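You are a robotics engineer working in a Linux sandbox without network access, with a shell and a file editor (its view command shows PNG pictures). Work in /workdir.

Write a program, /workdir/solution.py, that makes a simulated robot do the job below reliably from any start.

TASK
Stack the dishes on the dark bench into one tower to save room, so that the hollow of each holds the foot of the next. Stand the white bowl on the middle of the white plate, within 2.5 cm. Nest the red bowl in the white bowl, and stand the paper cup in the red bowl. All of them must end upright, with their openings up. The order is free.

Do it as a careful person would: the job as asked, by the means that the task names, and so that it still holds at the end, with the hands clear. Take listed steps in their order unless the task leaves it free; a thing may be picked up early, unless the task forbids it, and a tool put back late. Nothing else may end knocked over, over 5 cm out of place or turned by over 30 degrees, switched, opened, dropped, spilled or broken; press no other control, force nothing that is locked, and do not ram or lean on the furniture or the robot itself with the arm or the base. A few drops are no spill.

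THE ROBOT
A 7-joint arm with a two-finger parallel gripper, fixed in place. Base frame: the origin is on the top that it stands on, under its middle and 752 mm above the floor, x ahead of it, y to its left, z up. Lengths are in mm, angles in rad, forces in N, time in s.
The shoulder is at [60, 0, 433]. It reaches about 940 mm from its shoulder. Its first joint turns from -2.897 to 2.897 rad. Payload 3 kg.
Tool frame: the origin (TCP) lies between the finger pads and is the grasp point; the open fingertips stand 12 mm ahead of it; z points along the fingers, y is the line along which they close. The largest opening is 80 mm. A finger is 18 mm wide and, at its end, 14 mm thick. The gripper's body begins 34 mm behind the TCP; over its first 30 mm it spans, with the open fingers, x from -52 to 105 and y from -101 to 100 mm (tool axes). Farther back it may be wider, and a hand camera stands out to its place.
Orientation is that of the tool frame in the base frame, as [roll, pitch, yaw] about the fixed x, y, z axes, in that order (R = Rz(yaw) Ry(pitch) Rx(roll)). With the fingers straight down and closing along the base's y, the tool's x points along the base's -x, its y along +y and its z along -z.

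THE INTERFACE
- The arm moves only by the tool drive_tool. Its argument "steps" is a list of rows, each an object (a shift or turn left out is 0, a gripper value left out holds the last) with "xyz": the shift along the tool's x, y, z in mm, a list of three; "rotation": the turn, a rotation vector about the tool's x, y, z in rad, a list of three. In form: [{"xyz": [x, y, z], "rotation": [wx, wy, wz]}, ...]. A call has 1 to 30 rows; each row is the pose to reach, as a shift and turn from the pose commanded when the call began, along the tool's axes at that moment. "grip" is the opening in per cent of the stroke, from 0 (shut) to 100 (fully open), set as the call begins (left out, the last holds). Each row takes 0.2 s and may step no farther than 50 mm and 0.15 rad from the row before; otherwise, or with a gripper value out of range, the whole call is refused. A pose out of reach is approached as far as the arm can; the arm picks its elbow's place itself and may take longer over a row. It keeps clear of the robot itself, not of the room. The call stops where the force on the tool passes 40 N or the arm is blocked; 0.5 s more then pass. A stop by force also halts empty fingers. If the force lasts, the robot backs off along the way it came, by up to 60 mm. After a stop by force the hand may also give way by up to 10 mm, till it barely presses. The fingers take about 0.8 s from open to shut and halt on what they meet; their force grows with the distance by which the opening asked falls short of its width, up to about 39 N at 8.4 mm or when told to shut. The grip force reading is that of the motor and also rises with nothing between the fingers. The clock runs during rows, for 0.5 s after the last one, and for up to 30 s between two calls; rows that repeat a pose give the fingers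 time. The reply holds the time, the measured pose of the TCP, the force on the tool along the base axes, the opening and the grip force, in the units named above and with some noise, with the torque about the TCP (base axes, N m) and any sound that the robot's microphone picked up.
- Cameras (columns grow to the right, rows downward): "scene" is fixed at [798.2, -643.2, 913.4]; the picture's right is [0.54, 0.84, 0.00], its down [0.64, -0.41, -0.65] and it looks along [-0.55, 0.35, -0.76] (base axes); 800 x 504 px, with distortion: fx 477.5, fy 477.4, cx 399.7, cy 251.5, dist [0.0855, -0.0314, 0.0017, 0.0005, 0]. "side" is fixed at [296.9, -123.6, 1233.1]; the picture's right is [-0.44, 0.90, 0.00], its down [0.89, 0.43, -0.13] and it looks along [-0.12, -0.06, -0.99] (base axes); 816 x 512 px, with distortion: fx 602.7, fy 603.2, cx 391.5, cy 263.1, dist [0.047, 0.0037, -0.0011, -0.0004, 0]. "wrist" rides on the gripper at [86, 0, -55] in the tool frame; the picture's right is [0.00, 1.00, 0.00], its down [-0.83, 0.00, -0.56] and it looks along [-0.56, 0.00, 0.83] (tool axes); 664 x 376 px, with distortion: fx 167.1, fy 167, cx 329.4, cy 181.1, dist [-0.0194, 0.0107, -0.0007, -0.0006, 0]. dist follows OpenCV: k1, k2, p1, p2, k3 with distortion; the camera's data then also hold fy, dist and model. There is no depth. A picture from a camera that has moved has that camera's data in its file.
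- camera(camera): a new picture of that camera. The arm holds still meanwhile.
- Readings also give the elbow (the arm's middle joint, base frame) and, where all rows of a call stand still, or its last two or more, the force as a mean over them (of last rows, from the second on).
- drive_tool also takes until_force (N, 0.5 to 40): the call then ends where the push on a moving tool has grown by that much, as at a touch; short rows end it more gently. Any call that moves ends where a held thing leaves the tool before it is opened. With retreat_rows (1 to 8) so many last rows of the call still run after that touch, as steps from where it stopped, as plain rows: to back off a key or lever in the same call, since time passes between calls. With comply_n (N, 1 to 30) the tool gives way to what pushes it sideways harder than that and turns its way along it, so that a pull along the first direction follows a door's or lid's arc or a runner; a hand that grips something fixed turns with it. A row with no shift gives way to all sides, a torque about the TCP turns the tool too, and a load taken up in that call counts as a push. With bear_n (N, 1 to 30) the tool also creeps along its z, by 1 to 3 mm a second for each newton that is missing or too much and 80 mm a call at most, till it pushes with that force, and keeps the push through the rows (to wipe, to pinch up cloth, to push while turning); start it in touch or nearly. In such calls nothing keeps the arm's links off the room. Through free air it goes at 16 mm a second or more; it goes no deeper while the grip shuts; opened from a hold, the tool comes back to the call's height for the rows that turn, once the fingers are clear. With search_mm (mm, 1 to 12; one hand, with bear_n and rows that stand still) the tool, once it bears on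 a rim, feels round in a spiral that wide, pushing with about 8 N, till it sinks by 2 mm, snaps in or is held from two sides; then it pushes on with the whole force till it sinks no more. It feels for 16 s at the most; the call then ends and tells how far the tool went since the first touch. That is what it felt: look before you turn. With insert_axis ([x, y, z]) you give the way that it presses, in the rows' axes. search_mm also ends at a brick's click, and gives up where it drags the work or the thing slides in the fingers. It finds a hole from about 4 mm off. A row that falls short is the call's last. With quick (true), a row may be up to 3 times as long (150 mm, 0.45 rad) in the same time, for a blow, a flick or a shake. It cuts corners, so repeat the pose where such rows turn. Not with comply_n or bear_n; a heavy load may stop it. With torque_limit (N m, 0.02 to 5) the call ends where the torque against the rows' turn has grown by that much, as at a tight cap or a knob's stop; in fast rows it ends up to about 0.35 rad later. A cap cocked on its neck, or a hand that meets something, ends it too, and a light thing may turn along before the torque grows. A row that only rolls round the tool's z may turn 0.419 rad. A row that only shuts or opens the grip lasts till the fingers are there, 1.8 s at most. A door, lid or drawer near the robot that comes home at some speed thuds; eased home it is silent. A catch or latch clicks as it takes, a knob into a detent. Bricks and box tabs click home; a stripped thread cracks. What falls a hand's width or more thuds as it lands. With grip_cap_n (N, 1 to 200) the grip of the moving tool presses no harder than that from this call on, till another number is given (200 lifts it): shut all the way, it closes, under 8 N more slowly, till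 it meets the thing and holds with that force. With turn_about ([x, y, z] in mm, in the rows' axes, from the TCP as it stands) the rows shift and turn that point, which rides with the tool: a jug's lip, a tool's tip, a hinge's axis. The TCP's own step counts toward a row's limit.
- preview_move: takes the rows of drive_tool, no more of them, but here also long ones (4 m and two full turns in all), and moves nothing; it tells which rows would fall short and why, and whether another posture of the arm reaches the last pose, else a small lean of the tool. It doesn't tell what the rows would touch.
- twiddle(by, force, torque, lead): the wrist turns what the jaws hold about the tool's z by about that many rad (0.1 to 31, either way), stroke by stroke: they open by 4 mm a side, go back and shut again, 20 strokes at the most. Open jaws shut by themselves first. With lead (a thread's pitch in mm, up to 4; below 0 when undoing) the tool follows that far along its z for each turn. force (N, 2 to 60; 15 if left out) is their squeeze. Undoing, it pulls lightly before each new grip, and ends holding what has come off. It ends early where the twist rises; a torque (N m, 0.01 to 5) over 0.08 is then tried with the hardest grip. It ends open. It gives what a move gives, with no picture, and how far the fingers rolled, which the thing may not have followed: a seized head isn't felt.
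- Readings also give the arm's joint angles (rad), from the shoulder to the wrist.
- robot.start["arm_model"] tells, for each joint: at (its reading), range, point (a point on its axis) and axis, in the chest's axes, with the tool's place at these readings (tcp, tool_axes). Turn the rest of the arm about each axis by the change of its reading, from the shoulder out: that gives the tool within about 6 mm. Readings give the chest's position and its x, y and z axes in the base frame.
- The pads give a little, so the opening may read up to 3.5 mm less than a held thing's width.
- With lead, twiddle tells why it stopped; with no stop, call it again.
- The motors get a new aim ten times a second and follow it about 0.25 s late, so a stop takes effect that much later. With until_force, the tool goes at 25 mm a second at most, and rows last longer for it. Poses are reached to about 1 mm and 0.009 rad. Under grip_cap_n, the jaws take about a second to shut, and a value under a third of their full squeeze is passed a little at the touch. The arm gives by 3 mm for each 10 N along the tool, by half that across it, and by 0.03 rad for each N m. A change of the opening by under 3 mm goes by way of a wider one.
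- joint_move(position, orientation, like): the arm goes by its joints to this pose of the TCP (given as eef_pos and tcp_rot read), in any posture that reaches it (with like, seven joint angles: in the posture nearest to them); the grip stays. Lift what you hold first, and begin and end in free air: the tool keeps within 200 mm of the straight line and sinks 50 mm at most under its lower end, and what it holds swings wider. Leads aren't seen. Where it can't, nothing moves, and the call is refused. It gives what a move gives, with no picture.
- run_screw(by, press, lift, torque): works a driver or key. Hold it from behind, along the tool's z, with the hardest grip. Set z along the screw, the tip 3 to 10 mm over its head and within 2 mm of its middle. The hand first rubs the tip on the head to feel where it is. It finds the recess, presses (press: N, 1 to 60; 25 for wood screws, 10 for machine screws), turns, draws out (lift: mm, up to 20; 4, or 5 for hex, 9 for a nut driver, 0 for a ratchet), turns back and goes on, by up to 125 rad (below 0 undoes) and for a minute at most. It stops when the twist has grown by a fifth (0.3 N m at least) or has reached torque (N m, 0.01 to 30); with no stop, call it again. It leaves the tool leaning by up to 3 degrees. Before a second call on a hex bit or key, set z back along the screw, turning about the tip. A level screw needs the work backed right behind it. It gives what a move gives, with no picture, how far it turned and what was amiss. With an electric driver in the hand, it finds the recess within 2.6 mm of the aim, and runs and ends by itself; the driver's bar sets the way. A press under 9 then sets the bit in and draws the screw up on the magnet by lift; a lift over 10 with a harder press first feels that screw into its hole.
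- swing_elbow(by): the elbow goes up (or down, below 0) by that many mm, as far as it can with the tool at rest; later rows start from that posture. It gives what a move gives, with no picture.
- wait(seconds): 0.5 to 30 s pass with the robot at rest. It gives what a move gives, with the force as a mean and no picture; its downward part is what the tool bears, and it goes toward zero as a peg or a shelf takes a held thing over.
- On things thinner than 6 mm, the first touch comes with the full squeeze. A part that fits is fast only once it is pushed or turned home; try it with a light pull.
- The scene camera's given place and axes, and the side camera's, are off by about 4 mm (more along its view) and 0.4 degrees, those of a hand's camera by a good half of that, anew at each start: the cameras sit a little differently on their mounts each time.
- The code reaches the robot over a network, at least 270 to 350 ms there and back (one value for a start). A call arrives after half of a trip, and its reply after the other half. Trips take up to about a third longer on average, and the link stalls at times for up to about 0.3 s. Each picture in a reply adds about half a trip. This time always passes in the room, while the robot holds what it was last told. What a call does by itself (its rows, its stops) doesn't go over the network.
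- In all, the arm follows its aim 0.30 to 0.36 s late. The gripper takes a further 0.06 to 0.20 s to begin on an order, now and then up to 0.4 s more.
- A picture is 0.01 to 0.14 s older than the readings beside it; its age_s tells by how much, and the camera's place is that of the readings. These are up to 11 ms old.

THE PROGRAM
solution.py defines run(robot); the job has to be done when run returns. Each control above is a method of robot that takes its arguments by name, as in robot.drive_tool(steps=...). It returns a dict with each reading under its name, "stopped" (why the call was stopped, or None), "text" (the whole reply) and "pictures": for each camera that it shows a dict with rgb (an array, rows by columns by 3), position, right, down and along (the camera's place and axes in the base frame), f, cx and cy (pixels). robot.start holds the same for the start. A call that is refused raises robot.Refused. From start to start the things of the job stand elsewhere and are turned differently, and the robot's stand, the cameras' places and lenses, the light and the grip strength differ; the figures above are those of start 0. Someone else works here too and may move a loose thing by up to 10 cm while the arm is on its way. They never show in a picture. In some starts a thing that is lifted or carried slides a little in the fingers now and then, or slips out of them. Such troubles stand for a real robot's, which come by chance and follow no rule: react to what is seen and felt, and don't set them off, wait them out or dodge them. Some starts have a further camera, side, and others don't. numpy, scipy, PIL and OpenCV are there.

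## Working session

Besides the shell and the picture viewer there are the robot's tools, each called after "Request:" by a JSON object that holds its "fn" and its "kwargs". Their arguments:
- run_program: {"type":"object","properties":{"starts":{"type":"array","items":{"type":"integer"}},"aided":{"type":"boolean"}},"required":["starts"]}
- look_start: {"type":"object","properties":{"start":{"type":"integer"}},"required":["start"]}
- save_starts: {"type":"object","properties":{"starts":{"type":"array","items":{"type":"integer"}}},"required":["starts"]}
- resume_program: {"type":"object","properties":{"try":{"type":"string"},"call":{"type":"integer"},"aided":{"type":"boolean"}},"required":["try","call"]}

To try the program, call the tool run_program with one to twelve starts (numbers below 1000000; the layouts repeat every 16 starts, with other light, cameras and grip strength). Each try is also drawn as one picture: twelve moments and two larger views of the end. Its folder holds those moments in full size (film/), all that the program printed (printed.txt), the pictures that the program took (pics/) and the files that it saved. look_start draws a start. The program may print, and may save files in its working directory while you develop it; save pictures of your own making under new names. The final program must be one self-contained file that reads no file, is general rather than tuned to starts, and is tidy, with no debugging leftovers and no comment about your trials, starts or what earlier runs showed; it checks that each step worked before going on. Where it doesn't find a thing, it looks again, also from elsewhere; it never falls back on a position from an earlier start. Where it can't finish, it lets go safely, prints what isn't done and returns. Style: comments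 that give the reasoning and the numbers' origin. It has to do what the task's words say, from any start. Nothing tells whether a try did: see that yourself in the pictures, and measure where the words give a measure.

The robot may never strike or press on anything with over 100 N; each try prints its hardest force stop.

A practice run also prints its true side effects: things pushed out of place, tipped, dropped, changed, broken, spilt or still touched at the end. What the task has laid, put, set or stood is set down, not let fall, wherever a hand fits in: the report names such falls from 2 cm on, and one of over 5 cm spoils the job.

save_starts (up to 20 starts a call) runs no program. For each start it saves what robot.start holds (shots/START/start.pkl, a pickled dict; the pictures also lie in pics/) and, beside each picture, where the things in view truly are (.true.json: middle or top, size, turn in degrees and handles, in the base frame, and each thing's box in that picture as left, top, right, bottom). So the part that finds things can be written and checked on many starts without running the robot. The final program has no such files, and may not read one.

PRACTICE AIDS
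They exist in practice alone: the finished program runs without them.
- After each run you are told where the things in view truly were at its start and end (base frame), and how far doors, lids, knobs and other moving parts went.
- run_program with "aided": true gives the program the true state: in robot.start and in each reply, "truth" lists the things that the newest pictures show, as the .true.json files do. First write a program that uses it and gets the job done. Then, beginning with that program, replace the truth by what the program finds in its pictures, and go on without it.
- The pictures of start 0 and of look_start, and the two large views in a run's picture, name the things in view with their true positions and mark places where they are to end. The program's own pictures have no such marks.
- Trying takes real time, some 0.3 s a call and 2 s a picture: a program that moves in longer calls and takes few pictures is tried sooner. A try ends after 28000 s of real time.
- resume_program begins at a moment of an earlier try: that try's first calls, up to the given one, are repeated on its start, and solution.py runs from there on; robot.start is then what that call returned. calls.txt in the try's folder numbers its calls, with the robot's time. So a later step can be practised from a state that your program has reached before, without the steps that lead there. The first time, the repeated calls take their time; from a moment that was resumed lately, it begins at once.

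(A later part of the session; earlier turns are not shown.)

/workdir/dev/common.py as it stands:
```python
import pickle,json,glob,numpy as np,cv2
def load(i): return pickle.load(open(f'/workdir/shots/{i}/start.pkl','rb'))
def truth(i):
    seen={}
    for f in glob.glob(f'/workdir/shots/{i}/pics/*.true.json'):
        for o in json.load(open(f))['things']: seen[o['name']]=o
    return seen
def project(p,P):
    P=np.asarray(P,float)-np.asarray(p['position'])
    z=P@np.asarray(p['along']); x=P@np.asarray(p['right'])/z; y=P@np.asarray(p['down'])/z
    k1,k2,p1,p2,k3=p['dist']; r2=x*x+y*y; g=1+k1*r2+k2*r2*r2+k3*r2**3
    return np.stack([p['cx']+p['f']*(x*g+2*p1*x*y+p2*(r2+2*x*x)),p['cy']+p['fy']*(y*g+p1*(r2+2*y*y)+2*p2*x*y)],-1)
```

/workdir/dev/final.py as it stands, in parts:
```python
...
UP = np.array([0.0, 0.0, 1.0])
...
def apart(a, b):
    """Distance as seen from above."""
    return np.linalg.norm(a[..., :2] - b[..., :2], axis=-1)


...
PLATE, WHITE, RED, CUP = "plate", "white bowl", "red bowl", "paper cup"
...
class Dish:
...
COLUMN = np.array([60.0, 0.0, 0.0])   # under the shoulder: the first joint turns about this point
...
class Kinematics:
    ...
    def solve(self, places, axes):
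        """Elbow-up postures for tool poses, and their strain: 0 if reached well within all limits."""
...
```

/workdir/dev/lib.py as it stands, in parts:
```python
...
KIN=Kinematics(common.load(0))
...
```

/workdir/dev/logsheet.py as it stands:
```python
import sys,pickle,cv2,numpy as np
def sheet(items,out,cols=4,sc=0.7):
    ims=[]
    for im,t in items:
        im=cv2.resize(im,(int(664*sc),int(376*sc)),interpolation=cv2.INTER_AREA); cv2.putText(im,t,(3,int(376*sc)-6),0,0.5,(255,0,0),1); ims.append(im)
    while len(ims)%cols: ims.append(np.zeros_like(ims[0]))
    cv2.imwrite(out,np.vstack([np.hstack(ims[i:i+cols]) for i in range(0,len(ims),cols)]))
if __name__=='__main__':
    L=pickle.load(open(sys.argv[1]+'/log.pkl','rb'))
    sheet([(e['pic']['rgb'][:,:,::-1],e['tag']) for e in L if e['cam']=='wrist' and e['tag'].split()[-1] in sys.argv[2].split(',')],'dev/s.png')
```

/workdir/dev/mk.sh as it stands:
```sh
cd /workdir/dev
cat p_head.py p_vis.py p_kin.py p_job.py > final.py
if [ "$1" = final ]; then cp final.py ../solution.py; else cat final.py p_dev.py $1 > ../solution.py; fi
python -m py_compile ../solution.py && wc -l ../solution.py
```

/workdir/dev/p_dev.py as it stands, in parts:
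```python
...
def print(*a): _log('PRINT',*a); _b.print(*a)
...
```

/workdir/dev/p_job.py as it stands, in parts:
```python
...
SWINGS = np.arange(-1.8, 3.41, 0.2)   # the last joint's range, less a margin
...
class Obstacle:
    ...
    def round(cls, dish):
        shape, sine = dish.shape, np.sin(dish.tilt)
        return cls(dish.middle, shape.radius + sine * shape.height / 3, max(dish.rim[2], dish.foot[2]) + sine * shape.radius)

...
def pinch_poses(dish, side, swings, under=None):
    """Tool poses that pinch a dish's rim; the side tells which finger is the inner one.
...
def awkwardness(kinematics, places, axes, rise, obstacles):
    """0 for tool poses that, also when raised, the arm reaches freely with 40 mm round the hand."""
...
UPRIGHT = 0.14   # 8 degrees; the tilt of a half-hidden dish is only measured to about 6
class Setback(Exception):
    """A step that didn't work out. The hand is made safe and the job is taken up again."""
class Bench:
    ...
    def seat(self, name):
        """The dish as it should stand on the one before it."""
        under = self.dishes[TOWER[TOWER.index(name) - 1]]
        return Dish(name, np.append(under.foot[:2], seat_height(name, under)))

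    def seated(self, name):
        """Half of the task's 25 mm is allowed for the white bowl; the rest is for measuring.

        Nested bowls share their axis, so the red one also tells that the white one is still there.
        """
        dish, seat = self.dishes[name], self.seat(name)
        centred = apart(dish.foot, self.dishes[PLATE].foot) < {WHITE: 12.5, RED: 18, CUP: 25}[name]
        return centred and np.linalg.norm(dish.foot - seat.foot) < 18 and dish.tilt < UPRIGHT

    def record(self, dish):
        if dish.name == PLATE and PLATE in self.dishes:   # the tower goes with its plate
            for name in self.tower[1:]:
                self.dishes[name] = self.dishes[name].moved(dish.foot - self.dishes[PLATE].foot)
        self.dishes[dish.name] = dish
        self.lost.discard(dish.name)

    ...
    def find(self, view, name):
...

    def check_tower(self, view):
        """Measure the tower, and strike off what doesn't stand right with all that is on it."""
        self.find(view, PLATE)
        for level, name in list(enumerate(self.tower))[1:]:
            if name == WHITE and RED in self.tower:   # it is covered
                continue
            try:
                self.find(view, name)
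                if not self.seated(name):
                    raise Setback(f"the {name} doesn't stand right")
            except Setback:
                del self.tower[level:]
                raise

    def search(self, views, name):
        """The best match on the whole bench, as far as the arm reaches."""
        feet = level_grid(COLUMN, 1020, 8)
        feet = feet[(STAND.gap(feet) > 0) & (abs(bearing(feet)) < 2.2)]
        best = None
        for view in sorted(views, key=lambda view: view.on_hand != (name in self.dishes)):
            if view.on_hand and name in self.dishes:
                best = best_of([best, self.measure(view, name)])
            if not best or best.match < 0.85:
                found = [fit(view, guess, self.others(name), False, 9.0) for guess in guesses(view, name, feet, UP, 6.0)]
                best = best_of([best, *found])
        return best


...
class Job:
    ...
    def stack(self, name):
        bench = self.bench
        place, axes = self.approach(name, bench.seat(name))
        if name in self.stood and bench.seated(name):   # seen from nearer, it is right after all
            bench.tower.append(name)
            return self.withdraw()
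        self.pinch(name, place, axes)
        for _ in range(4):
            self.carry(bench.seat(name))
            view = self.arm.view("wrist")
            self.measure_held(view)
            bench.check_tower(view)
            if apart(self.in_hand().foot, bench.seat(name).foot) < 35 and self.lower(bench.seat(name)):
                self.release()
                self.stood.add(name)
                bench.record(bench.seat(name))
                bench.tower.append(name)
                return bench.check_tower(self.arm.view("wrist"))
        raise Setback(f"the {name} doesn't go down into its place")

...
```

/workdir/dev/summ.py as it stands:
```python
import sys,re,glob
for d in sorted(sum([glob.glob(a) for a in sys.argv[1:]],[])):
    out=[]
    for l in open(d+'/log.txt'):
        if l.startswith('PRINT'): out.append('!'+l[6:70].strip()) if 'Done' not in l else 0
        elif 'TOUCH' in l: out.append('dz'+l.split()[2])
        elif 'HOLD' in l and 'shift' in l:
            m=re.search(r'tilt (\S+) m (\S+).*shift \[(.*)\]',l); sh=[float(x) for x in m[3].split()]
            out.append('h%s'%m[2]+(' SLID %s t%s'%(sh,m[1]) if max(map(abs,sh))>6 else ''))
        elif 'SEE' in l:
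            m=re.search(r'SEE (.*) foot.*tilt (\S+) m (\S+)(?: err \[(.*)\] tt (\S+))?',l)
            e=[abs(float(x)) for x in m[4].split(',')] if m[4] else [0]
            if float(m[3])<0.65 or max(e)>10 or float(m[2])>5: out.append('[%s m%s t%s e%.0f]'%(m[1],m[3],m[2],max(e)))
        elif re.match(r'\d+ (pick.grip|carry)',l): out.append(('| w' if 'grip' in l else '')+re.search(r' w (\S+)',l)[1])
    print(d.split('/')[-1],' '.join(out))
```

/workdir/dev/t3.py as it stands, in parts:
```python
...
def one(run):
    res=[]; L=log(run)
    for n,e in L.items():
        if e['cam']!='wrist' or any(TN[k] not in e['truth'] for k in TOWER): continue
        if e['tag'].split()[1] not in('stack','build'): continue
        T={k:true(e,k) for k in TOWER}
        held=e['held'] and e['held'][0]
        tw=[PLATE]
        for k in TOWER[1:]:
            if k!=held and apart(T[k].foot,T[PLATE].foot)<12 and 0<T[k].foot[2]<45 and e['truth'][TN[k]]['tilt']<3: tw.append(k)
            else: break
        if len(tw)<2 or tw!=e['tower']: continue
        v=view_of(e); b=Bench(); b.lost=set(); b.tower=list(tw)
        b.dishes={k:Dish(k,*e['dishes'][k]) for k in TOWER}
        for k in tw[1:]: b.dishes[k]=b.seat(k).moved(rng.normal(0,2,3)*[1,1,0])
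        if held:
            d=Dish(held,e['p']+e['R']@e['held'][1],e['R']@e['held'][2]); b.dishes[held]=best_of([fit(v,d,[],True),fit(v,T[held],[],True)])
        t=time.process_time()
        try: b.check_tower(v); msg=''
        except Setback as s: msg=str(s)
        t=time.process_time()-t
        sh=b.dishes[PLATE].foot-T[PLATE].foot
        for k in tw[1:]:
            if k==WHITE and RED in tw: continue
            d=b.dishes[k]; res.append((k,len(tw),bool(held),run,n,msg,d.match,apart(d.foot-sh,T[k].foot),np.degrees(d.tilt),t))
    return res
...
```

View /workdir/dev/s.png

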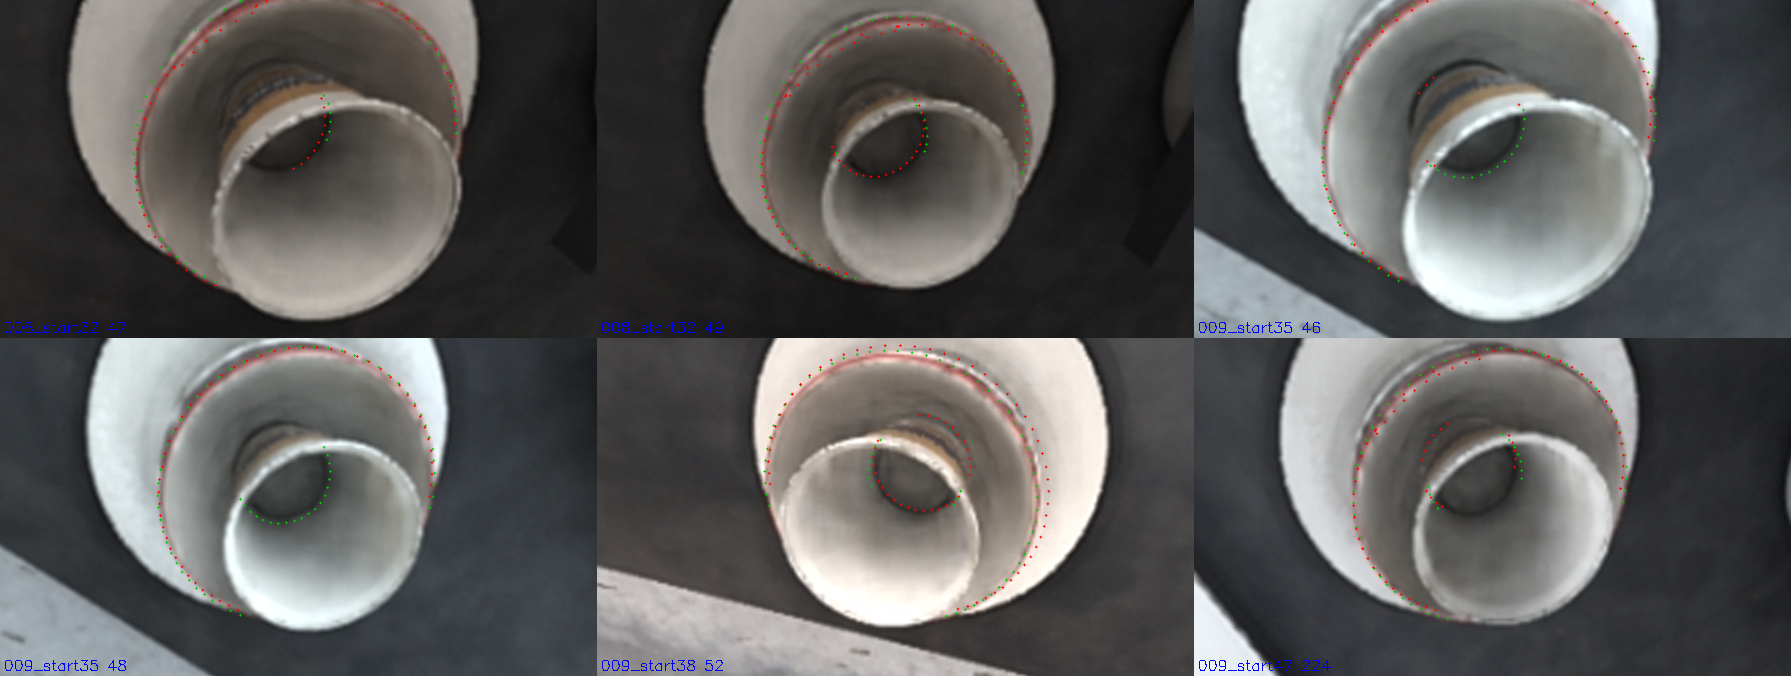

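```bash
cd /workdir/dev && python - <<'E'
s=open('p_job.py').read()
a=s.index('    def check_tower(self, view):'); b=s.index('    def search(self, views')
s=s[:a]+'''    def check_tower(self, view):
        """Measure the plate and the top dish, and strike that off if it doesn't stand right."""
        self.find(view, PLATE)
        top = self.tower[-1]
        try:
            if top != PLATE and not self.seated(self.find(view, top)):
                raise Setback(f"the {top} doesn't stand right")
        except Setback:
            self.tower.pop()
            raise

'''+s[b:]
a=s.index('    def seated(self'); b=s.index('    def record(')
s=s[:a]+'''    def seated(self, dish):
        """Half of the task's 25 mm is allowed for the white bowl; the rest is for measuring.

        A hollow centres what stands in it, so the top dish also vouches for those that it covers.
        """
        centred = apart(dish.foot, self.dishes[PLATE].foot) < {WHITE: 12.5, RED: 17, CUP: 21}[dish.name]
        return centred and np.linalg.norm(dish.foot - self.seat(dish.name).foot) < 18 and dish.tilt < UPRIGHT

'''+s[b:]
s=s.replace("bench.seated(name):","bench.seated(bench.dishes[name]):")
open('p_job.py','w').write(s)
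s=open('t3.py').read()
s=s.replace("for k in tw[1:]:\n            if k==WHITE and RED in tw: continue\n","for k in tw[-1:]:\n")
open('t3.py','w').write(s)
E
sh mk.sh; python t3.py '008_*' '009_*'
```

```text
1079 ../solution.py
('paper cup', 4, False) 30   match [0.61 0.65 0.73 0.81 0.89]   err [0.48 0.89 1.85 4.88 5.49]   tilt [0. 0. 0. 0. 0.]   time [0.16 0.17 0.18 0.19 0.2 ]
('red bowl', 3, False) 15   match [0.75 0.79 0.84 0.88 0.91]   err [0.26 1.   2.28 3.87 4.3 ]   tilt [0. 0. 0. 0. 0.]   time [0.17 0.18 0.19 0.2  0.39]
('red bowl', 3, True) 15   match [0.59 0.72 0.8  0.88 0.89]   err [0.44 0.55 1.84 2.97 3.25]   tilt [0. 0. 0. 0. 0.]   time [0.14 0.15 0.16 0.17 0.17]
('white bowl', 2, False) 22   match [0.51 0.59 0.73 0.79 0.79]   err [0.05 0.53 1.56 2.61 4.64]   tilt [0.   0.   0.   0.   1.73]   time [0.18 0.19 0.19 0.46 1.03]
('white bowl', 2, True) 20   match [0.55 0.56 0.65 0.74 0.77]   err [0.58 0.88 1.29 1.96 3.54]   tilt [0. 0. 0. 0. 0.]   time [0.16 0.17 0.18 0.43 0.43]
('white bowl', 2, False, '008_start33', 18, '', np.float64(0.7936989250737132), np.float64(1.6469110099993451), np.float64(1.7347400509716377), 0.20537517900000002)
```

Request:
{"fn": "run_program", "kwargs": {"starts": [100,101,102,103,104,105,106,107,108,109,110,111], "aided": true}}

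```text
start 100: the program ran to its end; ended at 102 s after 54 calls; force stops 0; side effects: none; picture: runs/015_start100/film.png
truly, at the start (base frame, mm): basting bowl middle [59.0, 511.0, 34.0], turned -94.0 degrees; serving plate middle [336.0, 195.0, 13.0], turned -1.0 degrees; dip bowl middle [625.0, -49.0, 34.0], turned -161.0 degrees; paper cup middle [390.0, -177.0, 56.0], turned 31.0 degrees
truly, at the end (base frame, mm): basting bowl middle [338.0, 195.0, 39.0], turned -155.0 degrees; serving plate middle [336.0, 195.0, 13.0], turned -1.0 degrees; dip bowl middle [339.0, 195.0, 64.0], turned -122.0 degrees; paper cup middle [340.0, 195.0, 94.0], turned 102.0 degrees
truly, parts that move: yellow lighter trigger slides from 0 (shut) to 9 (open) mm: -0 at the start, -0 to -0 on the way, -0 at the end
Done: plate, white bowl, red bowl and paper cup stand in one tower.

start 101: the program ran to its end; ended at 106 s after 53 calls; force stops 0; side effects: none; picture: runs/015_start101/film.png
truly, at the start (base frame, mm): basting bowl middle [57.0, 363.0, 34.0], turned 118.0 degrees; serving plate middle [318.0, 78.0, 13.0], turned -24.0 degrees; dip bowl middle [434.0, -307.0, 34.0], turned -42.0 degrees; paper cup middle [168.0, -306.0, 56.0], turned -20.0 degrees; gas lighter middle [162.0, -583.0, 12.0], turned -112.0 degrees; yellow lighter trigger middle [167.0, -554.0, 12.0], slid to -0.0 (shut 0.0, open 9.0)
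truly, at the end (base frame, mm): basting bowl middle [318.0, 77.0, 39.0], turned 43.0 degrees; serving plate middle [318.0, 78.0, 13.0], turned -24.0 degrees; dip bowl middle [318.0, 78.0, 64.0], turned 15.0 degrees; paper cup middle [320.0, 77.0, 94.0], turned 64.0 degrees
truly, parts that move: yellow lighter trigger slides from 0 (shut) to 9 (open) mm: -0 at the start, -0 to -0 on the way, -0 at the end
Done: plate, white bowl, red bowl and paper cup stand in one tower.

start 102: the program ran to its end; ended at 103 s after 52 calls; force stops 0; side effects: none; picture: runs/015_start102/film.png
truly, at the start (base frame, mm): basting bowl middle [641.0, 341.0, 34.0], turned -25.0 degrees; serving plate middle [511.0, 106.0, 13.0], turned 63.0 degrees; dip bowl middle [208.0, -249.0, 34.0], turned -148.0 degrees; paper cup middle [293.0, 304.0, 56.0], turned -8.0 degrees
truly, at the end (base frame, mm): basting bowl middle [510.0, 105.0, 39.0], turned -38.0 degrees; serving plate middle [509.0, 102.0, 13.0], turned 61.0 degrees; dip bowl middle [510.0, 106.0, 64.0], turned -77.0 degrees; paper cup middle [510.0, 106.0, 94.0], turned -48.0 degrees
Done: plate, white bowl, red bowl and paper cup stand in one tower.

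start 103: the program ran to its end; ended at 105 s after 51 calls; force stops 0; side effects: none; picture: runs/015_start103/film.png
truly, at the start (base frame, mm): basting bowl middle [189.0, -242.0, 34.0], turned -165.0 degrees; serving plate middle [530.0, -343.0, 13.0], turned -46.0 degrees; dip bowl middle [724.0, -571.0, 34.0], turned 1.0 degrees; paper cup middle [236.0, -592.0, 56.0], turned -79.0 degrees
truly, at the end (base frame, mm): basting bowl middle [532.0, -343.0, 39.0], turned -134.0 degrees; serving plate middle [530.0, -343.0, 13.0], turned -46.0 degrees; dip bowl middle [533.0, -343.0, 64.0], turned 7.0 degrees; paper cup middle [532.0, -342.0, 94.0], turned -39.0 degrees
truly, parts that move: yellow lighter trigger slides from 0 (shut) to 9 (open) mm: -0 at the start, -0 to -0 on the way, -0 at the end
Done: plate, white bowl, red bowl and paper cup stand in one tower.

start 104: the program ran to its end; ended at 90 s after 50 calls; force stops 0; side effects: none; picture: runs/015_start104/film.png
truly, at the start (base frame, mm): basting bowl middle [333.0, 105.0, 34.0], turned 130.0 degrees; serving plate middle [624.0, 100.0, 13.0], turned -1.0 degrees; dip bowl middle [927.0, 166.0, 34.0], turned -110.0 degrees; paper cup middle [846.0, -110.0, 56.0], turned -43.0 degrees
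truly, at the end (base frame, mm): basting bowl middle [624.0, 98.0, 39.0], turned 116.0 degrees; serving plate middle [624.0, 100.0, 13.0], turned -1.0 degrees; dip bowl middle [626.0, 100.0, 64.0], turned -108.0 degrees; paper cup middle [626.0, 100.0, 94.0], turned -24.0 degrees
truly, parts that move: yellow lighter trigger slides from 0 (shut) to 9 (open) mm: -0 at the start, -0 to -0 on the way, -0 at the end
Done: plate, white bowl, red bowl and paper cup stand in one tower.

start 105: the program ran to its end; ended at 106 s after 55 calls; force stops 0; side effects: none; picture: runs/015_start105/film.png
truly, at the start (base frame, mm): basting bowl middle [383.0, 176.0, 34.0], turned -140.0 degrees; serving plate middle [351.0, -87.0, 13.0], turned -87.0 degrees; dip bowl middle [332.0, -449.0, 34.0], turned -92.0 degrees; paper cup middle [83.0, -417.0, 56.0], turned 156.0 degrees
truly, at the end (base frame, mm): basting bowl middle [352.0, -86.0, 39.0], turned 167.0 degrees; serving plate middle [351.0, -87.0, 13.0], turned -87.0 degrees; dip bowl middle [352.0, -85.0, 64.0], turned -47.0 degrees; paper cup middle [352.0, -87.0, 94.0], turned -131.0 degrees
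truly, parts that move: yellow lighter trigger slides from 0 (shut) to 9 (open) mm: -0 at the start, -0 to -0 on the way, -0 at the end
Done: plate, white bowl, red bowl and paper cup stand in one tower.

start 106: the program ran to its end; ended at 99 s after 51 calls; force stops 0; side effects: none; picture: runs/015_start106/film.png
truly, at the start (base frame, mm): basting bowl middle [283.0, 317.0, 34.0], turned -141.0 degrees; serving plate middle [266.0, -31.0, 13.0], turned -101.0 degrees; dip bowl middle [391.0, -302.0, 34.0], turned 73.0 degrees; paper cup middle [121.0, -272.0, 56.0], turned 26.0 degrees
truly, at the end (base frame, mm): basting bowl middle [266.0, -32.0, 39.0], turned 151.0 degrees; serving plate middle [266.0, -31.0, 13.0], turned -101.0 degrees; dip bowl middle [264.0, -31.0, 64.0], turned 105.0 degrees; paper cup middle [264.0, -31.0, 94.0], turned 94.0 degrees
truly, parts that move: yellow lighter trigger slides from 0 (shut) to 9 (open) mm: -0 at the start, -0 to -0 on the way, -0 at the end
Done: plate, white bowl, red bowl and paper cup stand in one tower.

start 107: the program ran to its end; ended at 103 s after 52 calls; force stops 0; side effects: none; picture: runs/015_start107/film.png
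truly, at the start (base frame, mm): basting bowl middle [876.0, 212.0, 34.0], turned 54.0 degrees; serving plate middle [432.0, 222.0, 13.0], turned 87.0 degrees; dip bowl middle [372.0, -40.0, 34.0], turned 15.0 degrees; paper cup middle [293.0, 462.0, 56.0], turned 176.0 degrees
truly, at the end (base frame, mm): basting bowl middle [433.0, 223.0, 39.0], turned 71.0 degrees; serving plate middle [432.0, 222.0, 13.0], turned 87.0 degrees; dip bowl middle [432.0, 226.0, 64.0], turned 52.0 degrees; paper cup middle [432.0, 225.0, 94.0], turned 143.0 degrees
truly, parts that move: yellow lighter trigger slides from 0 (shut) to 9 (open) mm: -0 at the start, -0 to -0 on the way, -0 at the end
Done: plate, white bowl, red bowl and paper cup stand in one tower.

start 108: the program ran to its end; ended at 154 s after 77 calls; force stops 0; side effects: none; picture: runs/015_start108/film.png
truly, at the start (base frame, mm): basting bowl middle [258.0, 540.0, 34.0], turned -73.0 degrees; serving plate middle [315.0, 181.0, 13.0], turned -12.0 degrees; dip bowl middle [424.0, -89.0, 34.0], turned -39.0 degrees; paper cup middle [191.0, -185.0, 56.0], turned 19.0 degrees
truly, at the end (base frame, mm): basting bowl middle [315.0, 178.0, 39.0], turned -109.0 degrees; serving plate middle [315.0, 181.0, 13.0], turned -12.0 degrees; dip bowl middle [314.0, 178.0, 64.0], turned 17.0 degrees; paper cup middle [314.0, 177.0, 94.0], turned 77.0 degrees
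truly, parts that move: yellow lighter trigger slides from 0 (shut) to 9 (open) mm: -0 at the start, -0 to -0 on the way, -0 at the end
Setback: the paper cup doesn't go down into its place.
Done: plate, white bowl, red bowl and paper cup stand in one tower.

start 109: the program ran to its end; ended at 117 s after 58 calls; force stops 0; side effects: none; picture: runs/015_start109/film.png
truly, at the start (base frame, mm): basting bowl middle [18.0, -481.0, 34.0], turned 176.0 degrees; serving plate middle [224.0, -241.0, 13.0], turned -81.0 degrees; dip bowl middle [53.0, 312.0, 34.0], turned 38.0 degrees; paper cup middle [363.0, 129.0, 56.0], turned -76.0 degrees; lifting hook middle [418.0, -578.0, 7.0], turned -94.0 degrees
truly, at the end (base frame, mm): basting bowl middle [226.0, -241.0, 39.0], turned -147.0 degrees; serving plate middle [224.0, -241.0, 13.0], turned -81.0 degrees; dip bowl middle [228.0, -242.0, 64.0], turned -94.0 degrees; paper cup middle [226.0, -245.0, 94.0], turned -151.0 degrees; lifting hook middle [418.0, -578.0, 7.0], turned -94.0 degrees
truly, parts that move: yellow lighter trigger slides from 0 (shut) to 9 (open) mm: -0 at the start, -0 to -0 on the way, -0 at the end
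Done: plate, white bowl, red bowl and paper cup stand in one tower.

start 110: the program ran to its end; ended at 100 s after 56 calls; force stops 0; side effects: none; picture: runs/015_start110/film.png
truly, at the start (base frame, mm): basting bowl middle [400.0, 49.0, 34.0], turned -74.0 degrees; serving plate middle [535.0, 295.0, 13.0], turned 53.0 degrees; dip bowl middle [683.0, 609.0, 34.0], turned 46.0 degrees; paper cup middle [750.0, 119.0, 56.0], turned -148.0 degrees
truly, at the end (base frame, mm): basting bowl middle [536.0, 294.0, 39.0], turned -54.0 degrees; serving plate middle [535.0, 295.0, 13.0], turned 53.0 degrees; dip bowl middle [539.0, 294.0, 64.0], turned 22.0 degrees; paper cup middle [539.0, 292.0, 94.0], turned -130.0 degrees
truly, parts that move: yellow lighter trigger slides from 0 (shut) to 9 (open) mm: -0 at the start, -0 to -0 on the way, -0 at the end
Done: plate, white bowl, red bowl and paper cup stand in one tower.

start 111: the program ran to its end; ended at 107 s after 53 calls; force stops 0; side effects: none; picture: runs/015_start111/film.png
truly, at the start (base frame, mm): basting bowl middle [189.0, -406.0, 34.0], turned 114.0 degrees; serving plate middle [358.0, -83.0, 13.0], turned -28.0 degrees; dip bowl middle [102.0, 372.0, 34.0], turned -23.0 degrees; paper cup middle [396.0, 194.0, 56.0], turned -166.0 degrees; gas lighter middle [648.0, 377.0, 12.0], turned 23.0 degrees; yellow lighter trigger middle [624.0, 360.0, 12.0], slid to -0.0 (shut 0.0, open 9.0)
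truly, at the end (base frame, mm): basting bowl middle [358.0, -82.0, 39.0], turned 167.0 degrees; serving plate middle [358.0, -83.0, 13.0], turned -28.0 degrees; dip bowl middle [355.0, -83.0, 64.0], turned -118.0 degrees; paper cup middle [355.0, -84.0, 94.0], turned 145.0 degrees; lifting hook middle [468.0, -528.0, 7.0], turned -94.0 degrees
truly, parts that move: yellow lighter trigger slides from 0 (shut) to 9 (open) mm: -0 at the start, -0 to -0 on the way, -0 at the end
Done: plate, white bowl, red bowl and paper cup stand in one tower.
```

```bash
cd /workdir; python dev/summ.py 'runs/015_*'; grep -v "best" runs/015_start108/log.txt | cut -c1-220 | sed -n '58,110p'
```

```text
015_start100 h0.70 dz1.3 [white bowl m0.00 t0.0 e52] h0.86 [white bowl m0.62 t0.0 e6] dz6.6 [red bowl m0.00 t0.0 e75] h0.71 dz-1.8 [paper cup m0.00 t0.0 e92]
015_start101 h0.81 dz1.4 [white bowl m0.00 t0.0 e54] h0.82 [white bowl m0.58 t0.0 e4] dz5.2 [red bowl m0.00 t0.0 e74] h0.75 dz-1.7 [paper cup m0.00 t0.0 e91]
015_start102 [red bowl m0.92 t0.0 e11] [paper cup m0.91 t0.0 e10] h0.75 SLID [-20.8, 31.2, 10.4] t28.5 dz-0.3 [white bowl m0.00 t0.0 e33] h0.79 dz7.5 [red bowl m0.00 t0.0 e72] h0.79 dz-1.5 [paper cup m0.00 t0.0 e94]
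015_start103 h0.78 dz1.3 [white bowl m0.00 t0.0 e54] h0.77 [white bowl m0.59 t0.0 e3] dz8.4 [red bowl m0.00 t0.0 e77] h0.77 dz-1.5 [paper cup m0.00 t0.0 e92]
015_start104 h0.75 dz1.3 [white bowl m0.00 t0.0 e53] h0.83 dz5.4 [red bowl m0.00 t0.0 e75] h0.73 dz-1.5 [paper cup m0.00 t0.0 e96]
015_start105 h0.82 dz0.7 [white bowl m0.00 t0.0 e56] h0.82 [white bowl m0.62 t0.0 e1] dz5.7 [red bowl m0.00 t0.0 e78] h0.76 dz-1.6 [paper cup m0.00 t0.0 e97] [paper cup m0.62 t0.0 e0]
015_start106 h0.75 dz0.7 [white bowl m0.00 t0.0 e77] h0.80 dz8.5 [red bowl m0.00 t0.0 e77] h0.78 dz-0.7 [paper cup m0.00 t0.0 e95]
015_start107 h0.86 dz0.5 [white bowl m0.00 t0.0 e55] h0.87 dz6.1 [red bowl m0.00 t0.0 e76] h0.83 dz-0.6 [paper cup m0.00 t0.0 e96]
015_start108 [plate m0.97 t0.0 e14] [white bowl m0.85 t0.0 e18] [red bowl m0.93 t0.0 e12] h0.71 dz2.7 [white bowl m0.00 t0.0 e54] h0.83 [white bowl m0.62 t0.0 e2] dz5.8 [red bowl m0.00 t0.0 e74] h0.88 h0.87 h0.87 h0.87 !Setback: the paper cup doesn't go down into its place. h0.81 dz-2.4 [paper cup m0.00 t0.0 e94] [paper cup m0.63 t0.0 e5]
015_start109 h0.81 dz0.8 [white bowl m0.00 t0.0 e60] h0.76 [white bowl m0.62 t0.0 e5] dz5.1 [red bowl m0.00 t0.0 e77] [paper cup m0.85 t5.5 e1] h0.76 dz-2.8 [paper cup m0.00 t0.0 e91] [paper cup m0.61 t0.0 e2]
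015_start110 [plate m0.99 t0.0 e11] [red bowl m0.93 t0.0 e13] h0.78 dz0.9 [white bowl m0.00 t0.0 e55] h0.76 [white bowl m0.54 t0.0 e4] dz8.1 [red bowl m0.00 t0.0 e77] h0.81 dz-1.7 [paper cup m0.00 t0.0 e97] [paper cup m0.63 t0.0 e4]
015_start111 [white bowl m0.91 t0.0 e13] [red bowl m0.87 t0.0 e12] [paper cup m0.96 t0.0 e10] h0.86 dz0.6 [white bowl m0.00 t0.0 e54] h0.86 dz7.8 [red bowl m0.00 t0.0 e75] h0.83 dz-2.6 [paper cup m0.00 t0.0 e94]
33 advance.release.withdraw 68.4 [344.9, 255.1, 129.1] F [0.0, -0.1, 0.2] T [-0.02, 0.04, 0.0] w 24.2 0.1 [0.43, 0.35, 0.28, 2.55, -0.43, 0.56, 1.51]  
34 advance.release.withdraw 69.8 [344.1, 254.1, 178.2] F [0.1, -0.1, 0.0] T [0.0, -0.04, 0.02] w 47.9 0.1 [0.39, 0.19, 0.35, 2.59, -0.3, 0.66, 1.4]  
   SEE red bowl foot [316.6, 176.0, 30.0] tilt 0.0 m 0.00 err [-1.4, 1.0, -74.0] tt 2
35 PIC wrist
   SEE plate foot [317.4, 178.7, 0.0] tilt 0.0 m 0.99 err [2.4, -2.3, 0.0] tt 0
   SEE red bowl foot [315.5, 175.1, 30.0] tilt 0.0 m 0.85 err [1.5, -2.9, 0.0] tt 0
36 advance.approach.travel 75.8 [183.6, -239.3, 204.8] F [-1.2, 0.4, -0.8] T [0.01, 0.01, 0.01] w 47.9 0.0 [-0.29, -0.38, -1.08, 3.03, -0.61, 0.5, -0.59]  
37 advance.approach.travel.raise_elbow 79.9 [183.7, -239.8, 204.4] F [-0.2, 0.1, -1.0] T [0.01, -0.02, 0.0] w 47.9 0.0 [-1.68, -0.28, 0.72, 3.03, 0.61, 0.49, -1.39]  
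38 PIC wrist
   SEE paper cup foot [191.6, -187.8, 4.5] tilt 0.2 m 0.96 err [0.7, -2.7, 4.5] tt 0
   SEE paper cup foot [191.6, -187.8, 0.0] tilt 0.2 m 0.96 err [0.7, -2.7, -0.0] tt 0
39 advance.approach 82.3 [183.7, -233.4, 140.0] F [0.1, -0.1, -0.2] T [-0.02, -0.04, -0.03] w 47.9 0.2 [-1.64, 0.12, 0.51, 3.03, 0.08, 0.12, -1.05]  
40 PIC wrist
   SEE paper cup foot [192.4, -187.4, -2.3] tilt 0.3 m 0.97 err [1.7, -2.2, -2.3] tt 0
   SEE paper cup foot [192.4, -187.4, 0.0] tilt 0.3 m 0.97 err [1.7, -2.2, -0.0] tt 0
41 advance.pinch 85.9 [187.2, -226.7, 93.2] F [0.5, 0.2, -0.4] T [0.01, 0.0, -0.03] w 47.9 0.1 [-1.34, 0.36, 0.19, 2.98, -0.02, -0.09, -0.98]  
42 advance.pinch.grip 87.7 [187.2, -226.5, 93.5] F [-0.02, 0.06, 0.9] T [0.06, -0.07, -0.03] w 3.1 24.6 [-1.35, 0.36, 0.2, 2.98, -0.02, -0.09, -0.98]  
   HOLD paper cup foot [192.9, -187.0, -0.0] tilt 0.0 m 0.97 err [1.9, -2.0, -0.0] tt 0 
43 advance.carry 90.0 [187.1, -226.8, 140.7] F [0.7, 0.2, 1.0] T [-0.01, 0.0, 0.05] w 3.1 25.0 [-2.03, 0.16, 0.76, 3.03, -0.41, 0.12, -0.72]  ["out of reach, approached as far as the arm can: row 3 (row 3: the arm would 
44 PIC wrist
   HOLD paper cup foot [194.4, -189.7, 45.6] tilt 0.9 m 0.88 err [2.1, -1.1, -1.4] tt 0 shift [-1.6 -2.3  1.3]
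   SEE plate foot [316.4, 172.3, 0.0] tilt 0.0 m 0.91 err [1.4, -8.7, 0.0] tt 0
   SEE red bowl foot [313.6, 170.7, 30.0] tilt 0.0 m 0.85 err [-0.4, -7.3, 0.0] tt 0
45 advance.carry 91.8 [187.2, -226.9, 140.7] F [0.1, -0.5, 0.2] T [0.0, 0.03, 0.0] w 3.1 24.7 [-2.03, 0.16, 0.76, 3.03, -0.41, 0.12, -0.72]  ["out of reach, approached as far as the arm can: row 1 (row 1: the arm would m
46 PIC wrist
   HOLD paper cup foot [194.4, -189.8, 45.6] tilt 0.9 m 0.87 err [2.0, -1.2, -1.4] tt 0 shift [ 0.1 -0.  -0. ]
   SEE plate foot [316.4, 172.1, 0.0] tilt 0.0 m 0.93 err [1.4, -8.9, 0.0] tt 0
   SEE red bowl foot [313.7, 170.8, 30.0] tilt 0.0 m 0.85 err [-0.3, -7.2, 0.0] tt 0
47 advance.carry 93.8 [187.2, -226.9, 140.7] F [-0.4, 0.2, -0.6] T [0.0, 0.03, 0.0] w 3.1 25.1 [-2.03, 0.16, 0.76, 3.03, -0.41, 0.12, -0.72]  ["out of reach, approached as far as the arm can: row 1 (row 1: the arm would 
48 PIC wrist
   HOLD paper cup foot [194.4, -189.7, 45.6] tilt 1.0 m 0.87 err [2.1, -1.1, -1.4] tt 0 shift [-0.  0.  0.]
   SEE plate foot [316.5, 172.1, 0.0] tilt 0.0 m 0.94 err [1.5, -8.9, 0.0] tt 0
   SEE red bowl foot [313.6, 170.8, 30.0] tilt 0.0 m 0.85 err [-0.4, -7.2, 0.0] tt 0
49 advance.carry 95.7 [187.2, -226.8, 140.7] F [0.0, 0.2, 0.5] T [0.01, 0.02, 0.0] w 3.1 25.1 [-2.03, 0.16, 0.76, 3.03, -0.41, 0.12, -0.72]  ["out of reach, approached as far as the arm can: row 1 (row 1: the arm would m
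50 PIC wrist
   HOLD paper cup foot [194.4, -189.8, 45.6] tilt 1.0 m 0.87 err [2.1, -1.2, -1.4] tt 0 shift [-0.  -0.2 -0. ]
   SEE plate foot [316.5, 172.1, 0.0] tilt 0.0 m 0.94 err [1.5, -8.9, 0.0] tt 0
   SEE red bowl foot [313.9, 171.0, 30.0] tilt 0.0 m 0.85 err [-0.1, -7.0, 0.0] tt 0
PRINT Setback: the paper cup doesn't go down into its place.
51 let_go.carry 97.6 [187.2, -226.8, 140.7] F [-0.4, 0.1, 0.4] T [-0.01, -0.02, 0.0] w 3.1 25.1 [-2.03, 0.16, 0.76, 3.03, -0.41, 0.12, -0.72]  ["out of reach, approached as far as the arm can: row 1 (row 1: the arm would
52 let_go 104.0 [186.5, -227.3, 93.3] F [0.2, -0.1, 2.5] T [0.02, -0.02, -0.05] w 3.1 24.6 [-1.35, 0.38, 0.04, 2.95, -0.62, -0.08, -0.55] stopped in row 26: the force on the tool changed by as much as was ask 
53 let_go.release.grip 105.6 [186.4, -227.3, 93.2] F [-0.06, 0.3, -0.05] T [-0.02, -0.02, 0.0] w 23.9 0.0 [-1.35, 0.38, 0.04, 2.95, -0.62, -0.08, -0.55]  
54 let_go.release.withdraw 107.2 [185.7, -234.2, 137.2] F [-0.1, 0.4, 0.0] T [-0.03, -0.01, 0.0] w 23.9 0.0 [-1.96, 0.18, 0.66, 3.01, -0.45, 0.12, -0.7]  
55 let_go.release.withdraw 110.1 [186.4, -232.8, 187.6] F [-0.5, 0.0, 0.6] T [-0.02, -0.01, 0.01] w 47.7 0.1 [-1.92, -0.24, 1.03, 3.03, 0.76, 0.44, -1.49]  
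56 PIC scene
57 PIC side
58 PIC wrist
   SEE paper cup foot [192.9, -190.1, 1.2] tilt 0.3 m 0.96 err [1.1, -1.8, 1.2] tt 0
59 advance.approach.travel 118.5 [245.0, -207.8, 203.1] F [0.9, -0.4, -0.4] T [0.05, 0.01, 0.01] w 47.7 0.0 [-1.61, -0.3, 0.98, 3.01, 0.46, 0.47, -2.34]  
60 advance.approach.travel.raise_elbow 121.3 [245.4, -207.7, 203.6] F [-0.1, 0.6, 0.0] T [0.04, -0.02, 0.03] w 47.7 0.0 [-0.82, -0.2, -0.03, 3.03, -0.16, 0.43, -1.93]  
61 PIC wrist
   SEE paper cup foot [194.3, -185.3, 1.2] tilt 0.4 m 0.97 err [2.0, 3.0, 1.2] tt 0
   SEE paper cup foot [194.3, -185.3, 0.0] tilt 0.4 m 0.97 err [2.0, 3.0, -0.0] tt 0
```

```bash
cd /workdir && grep "^43 \|^45 " runs/015_start108/log.txt; grep -l "out of reach" runs/0{08,09,15}_*/log.txt; cat > /tmp/c.py <<'E'
import sys; sys.path.insert(0,'/workdir/dev')
from lib import *
np.set_printoptions(precision=2,suppress=True,linewidth=200)
print(KIN.range.T)
d=Dish(CUP,np.array([191.,-185,0]))
for side in(1,-1):
    P,R=pinch_poses(d,side,SWINGS)
    q,s=KIN.solve(P,R); q2,s2=KIN.solve(P+60*UP,R); q3,s3=KIN.solve(P+110*UP,R)
    aw=awkwardness(KIN,P,R,60,[])
    for i in range(0,len(P)): print(side,'%.1f'%SWINGS[i],P[i].round(),'r%.0f'%apart(P[i],COLUMN),q[i],'%.2f %.2f %.2f'%(s[i],s2[i],s3[i]),'aw %.2f'%aw[i])
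E
python /tmp/c.py
```

```text
43 advance.carry 90.0 [187.1, -226.8, 140.7] F [0.7, 0.2, 1.0] T [-0.01, 0.0, 0.05] w 3.1 25.0 [-2.03, 0.16, 0.76, 3.03, -0.41, 0.12, -0.72]  ["out of reach, approached as far as the arm can: row 3 (row 3: the arm would meet the robot's body; short by 21.0 mm and 0.0 rad)"]
45 advance.carry 91.8 [187.2, -226.9, 140.7] F [0.1, -0.5, 0.2] T [0.0, 0.03, 0.0] w 3.1 24.7 [-2.03, 0.16, 0.76, 3.03, -0.41, 0.12, -0.72]  ["out of reach, approached as far as the arm can: row 1 (row 1: the arm would meet the robot's body; short by 12.0 mm and 0.0 rad)"]
runs/015_start108/log.txt
[[-2.86 -1.73 -2.86  0.47 -2.86 -0.58 -3.65]
 [ 2.86  1.73  2.86  3.04  2.86  3.12  2.08]]
1 -1.8 [ 176. -147.   92.] r187 [-0.84  0.65  0.    3.18  0.06 -0.82  1.87] 14.17 11.48 14.49 aw 45.65
1 -1.6 [ 168. -151.   92.] r186 [-0.94  0.67  0.    3.19  0.01 -0.84  1.61] 13.99 11.28 13.26 aw 45.27
1 -1.4 [ 162. -156.   92.] r187 [-1.04  0.66  0.    3.19 -0.05 -0.83  1.34] 13.69 11.09 13.09 aw 44.77
1 -1.2 [ 157. -163.   92.] r189 [-1.14  0.64  0.    3.18 -0.1  -0.79  1.09] 12.62 10.42 12.46 aw 43.04
1 -1.0 [ 153. -170.   92.] r194 [-1.22  0.6   0.    3.17 -0.15 -0.72  0.85] 11.04 9.44 11.50 aw 29.74
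1 -0.8 [ 151. -178.   92.] r199 [-0.96  0.38  0.    2.82  2.59  0.18 -1.81] 0.96 2.77 10.38 aw 11.85
1 -0.6 [ 150. -186.   92.] r206 [-0.95  0.38  0.    2.82  2.44  0.17 -1.84] 0.60 3.03 9.25 aw 13.28
1 -0.4 [ 151. -194.   92.] r214 [-0.94  0.38  0.    2.81  2.29  0.16 -1.87] 0.57 3.22 8.18 aw 9.03
1 -0.2 [ 154. -201.   92.] r222 [-0.92  0.38  0.    2.81  2.13  0.15 -1.9 ] 0.56 3.34 7.20 aw 6.07
1 -0.0 [ 158. -209.   92.] r230 [-0.9   0.38  0.    2.81  1.98  0.14 -1.93] 0.55 3.40 6.33 aw 5.47
1 0.2 [ 163. -215.   92.] r238 [-0.88  0.38  0.    2.81  1.83  0.13 -1.96] 0.56 3.40 5.56 aw 4.72
1 0.4 [ 170. -220.   92.] r245 [-0.86  0.38  0.    2.81  1.69  0.12 -1.99] 0.58 3.35 4.91 aw 4.18
1 0.6 [ 177. -223.   92.] r252 [-0.83  0.38  0.    2.82  1.55  0.12 -2.03] 0.61 3.25 4.38 aw 3.85
1 0.8 [ 185. -225.   92.] r258 [-0.81  0.38  0.    2.82  1.42  0.1  -2.07] 0.65 3.12 3.95 aw 3.77
1 1.0 [ 193. -226.   92.] r262 [-1.29  0.38  0.    2.92 -0.73 -0.05 -0.61] 1.66 3.00 3.62 aw 4.66
1 1.2 [ 201. -225.   92.] r265 [-1.2   0.37  0.    2.93 -0.54 -0.03 -0.9 ] 1.62 2.89 3.40 aw 4.51
1 1.4 [ 209. -222.   92.] r267 [-1.07  0.36  0.    2.94 -0.25 -0.03 -1.27] 1.77 2.83 3.27 aw 4.60
1 1.6 [ 216. -218.   92.] r267 [-0.94  0.35  0.    2.95  0.04 -0.03 -1.62] 1.82 2.81 3.24 aw 4.63
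1 1.8 [ 222. -212.   92.] r267 [-0.81  0.36  0.    2.94  0.33 -0.03 -1.98] 1.74 2.84 3.30 aw 4.59
1 2.0 [ 226. -205.   92.] r264 [-0.68  0.37  0.    2.92  0.63 -0.03 -2.35] 1.59 2.92 3.45 aw 4.52
1 2.2 [ 230. -198.   92.] r261 [-0.61  0.38  0.    2.93  0.71 -0.06 -2.57] 1.60 3.03 3.71 aw 4.64
1 2.4 [ 231. -190.   92.] r256 [-1.09  0.38  0.    2.82 -1.45  0.11 -1.08] 0.64 3.16 4.06 aw 3.80
1 2.6 [ 232. -182.   92.] r250 [-1.07  0.38  0.    2.82 -1.59  0.12 -1.12] 0.60 3.28 4.52 aw 3.88
1 2.8 [ 230. -174.   92.] r243 [-1.05  0.38  0.    2.81 -1.73  0.13 -1.16] 0.57 3.37 5.09 aw 3.94
1 3.0 [ 227. -166.   92.] r236 [-1.02  0.38  0.    2.81 -1.87  0.14 -1.19] 0.56 3.41 5.77 aw 3.96
1 3.2 [ 223. -160.   92.] r228 [-1.    0.38  0.    2.81 -2.02  0.14 -1.22] 0.55 3.39 6.57 aw 3.97
1 3.4 [ 217. -154.   92.] r220 [-0.98  0.38  0.    2.81 -2.18  0.15 -1.25] 0.56 3.31 7.47 aw 4.20
-1 -1.8 [ 206. -223.   92.] r267 [-1.11  0.36  0.    2.94 -0.33 -0.03  1.98] 3.47 2.84 3.31 aw 6.31
-1 -1.6 [ 214. -219.   92.] r267 [-0.97  0.35  0.    2.95 -0.04 -0.03  1.62] 1.81 2.81 3.23 aw 4.62
-1 -1.4 [ 220. -214.   92.] r267 [-0.84  0.36  0.    2.94  0.24 -0.03  1.27] 1.77 2.82 3.27 aw 4.59
-1 -1.2 [ 225. -207.   92.] r265 [-0.71  0.37  0.    2.93  0.54 -0.03  0.9 ] 1.61 2.89 3.39 aw 4.50
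-1 -1.0 [ 229. -200.   92.] r262 [-0.62  0.38  0.    2.92  0.73 -0.05  0.61] 1.66 2.99 3.62 aw 4.65
-1 -0.8 [ 231. -192.   92.] r258 [-1.1   0.38  0.    2.82 -1.41  0.1   2.07] 3.58 3.12 3.94 aw 6.70
-1 -0.6 [ 232. -184.   92.] r252 [-1.08  0.38  0.    2.82 -1.55  0.12  2.03] 2.94 3.24 4.37 aw 6.19
-1 -0.4 [ 231. -176.   92.] r245 [-1.05  0.38  0.    2.81 -1.69  0.12  1.99] 2.45 3.34 4.91 aw 5.79
-1 -0.2 [ 228. -169.   92.] r238 [-1.03  0.38  0.    2.81 -1.83  0.13  1.96] 2.05 3.40 5.56 aw 5.70
-1 -0.0 [ 224. -161.   92.] r230 [-1.01  0.38  0.    2.81 -1.98  0.14  1.93] 1.74 3.40 6.32 aw 5.92
-1 0.2 [ 219. -155.   92.] r222 [-0.99  0.38  0.    2.81 -2.13  0.15  1.9 ] 1.49 3.34 7.19 aw 6.37
-1 0.4 [ 212. -150.   92.] r214 [-0.97  0.38  0.    2.81 -2.29  0.16  1.87] 1.29 3.22 8.17 aw 9.75
-1 0.6 [ 205. -147.   92.] r206 [-0.95  0.38  0.    2.82 -2.44  0.17  1.84] 1.11 3.03 9.25 aw 13.80
-1 0.8 [ 197. -145.   92.] r199 [-0.94  0.38  0.    2.82 -2.59  0.18  1.81] 1.27 2.77 10.38 aw 10.91
-1 1.0 [ 189. -144.   92.] r194 [-0.69  0.6   0.    3.17  0.15 -0.72 -0.85] 11.04 9.44 11.50 aw 29.67
-1 1.2 [ 181. -145.   92.] r189 [-0.77  0.64  0.    3.18  0.1  -0.79 -1.09] 12.63 10.42 12.46 aw 43.05
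-1 1.4 [ 173. -148.   92.] r187 [-0.87  0.66  0.    3.19  0.04 -0.83 -1.34] 13.70 11.10 13.10 aw 44.80
-1 1.6 [ 166. -152.   92.] r186 [-0.97  0.67  0.    3.19 -0.01 -0.84 -1.61] 14.01 11.29 13.28 aw 45.30
-1 1.8 [ 160. -158.   92.] r187 [-1.07  0.66  0.    3.18 -0.06 -0.82 -1.87] 13.46 10.95 12.96 aw 44.41
-1 2.0 [ 156. -165.   92.] r190 [-1.16  0.63  0.    3.18 -0.11 -0.77 -2.13] 12.21 10.17 12.22 aw 42.38
-1 2.2 [ 152. -172.   92.] r195 [-1.24  0.59  0.    3.17 -0.16 -0.7  -2.36] 10.54 9.13 11.19 aw 26.67
-1 2.4 [ 151. -180.   92.] r201 [-0.96  0.38  0.    2.82  2.55  0.17 -4.96] 55.75 20.72 10.06 aw 80.82
-1 2.6 [ 150. -188.   92.] r209 [-0.95  0.38  0.    2.81  2.4   0.16 -4.99] 57.77 21.74 8.93 aw 81.12
-1 2.8 [ 152. -196.   92.] r216 [-0.93  0.38  0.    2.81  2.24  0.16 -5.02] 59.68 22.90 8.17 aw 83.02
-1 3.0 [ 155. -204.   92.] r225 [-0.91  0.38  0.    2.81  2.09  0.15 -5.05] 61.54 24.09 8.74 aw 85.84
-1 3.2 [ 159. -210.   92.] r233 [-0.89  0.38  0.    2.81  1.94  0.14 -5.08] 63.50 25.29 10.36 aw 88.79
-1 3.4 [ 165. -216.   92.] r240 [-0.87  0.38  0.    2.81  1.79  0.13 -5.11] 65.66 26.55 12.78 aw 92.21
```

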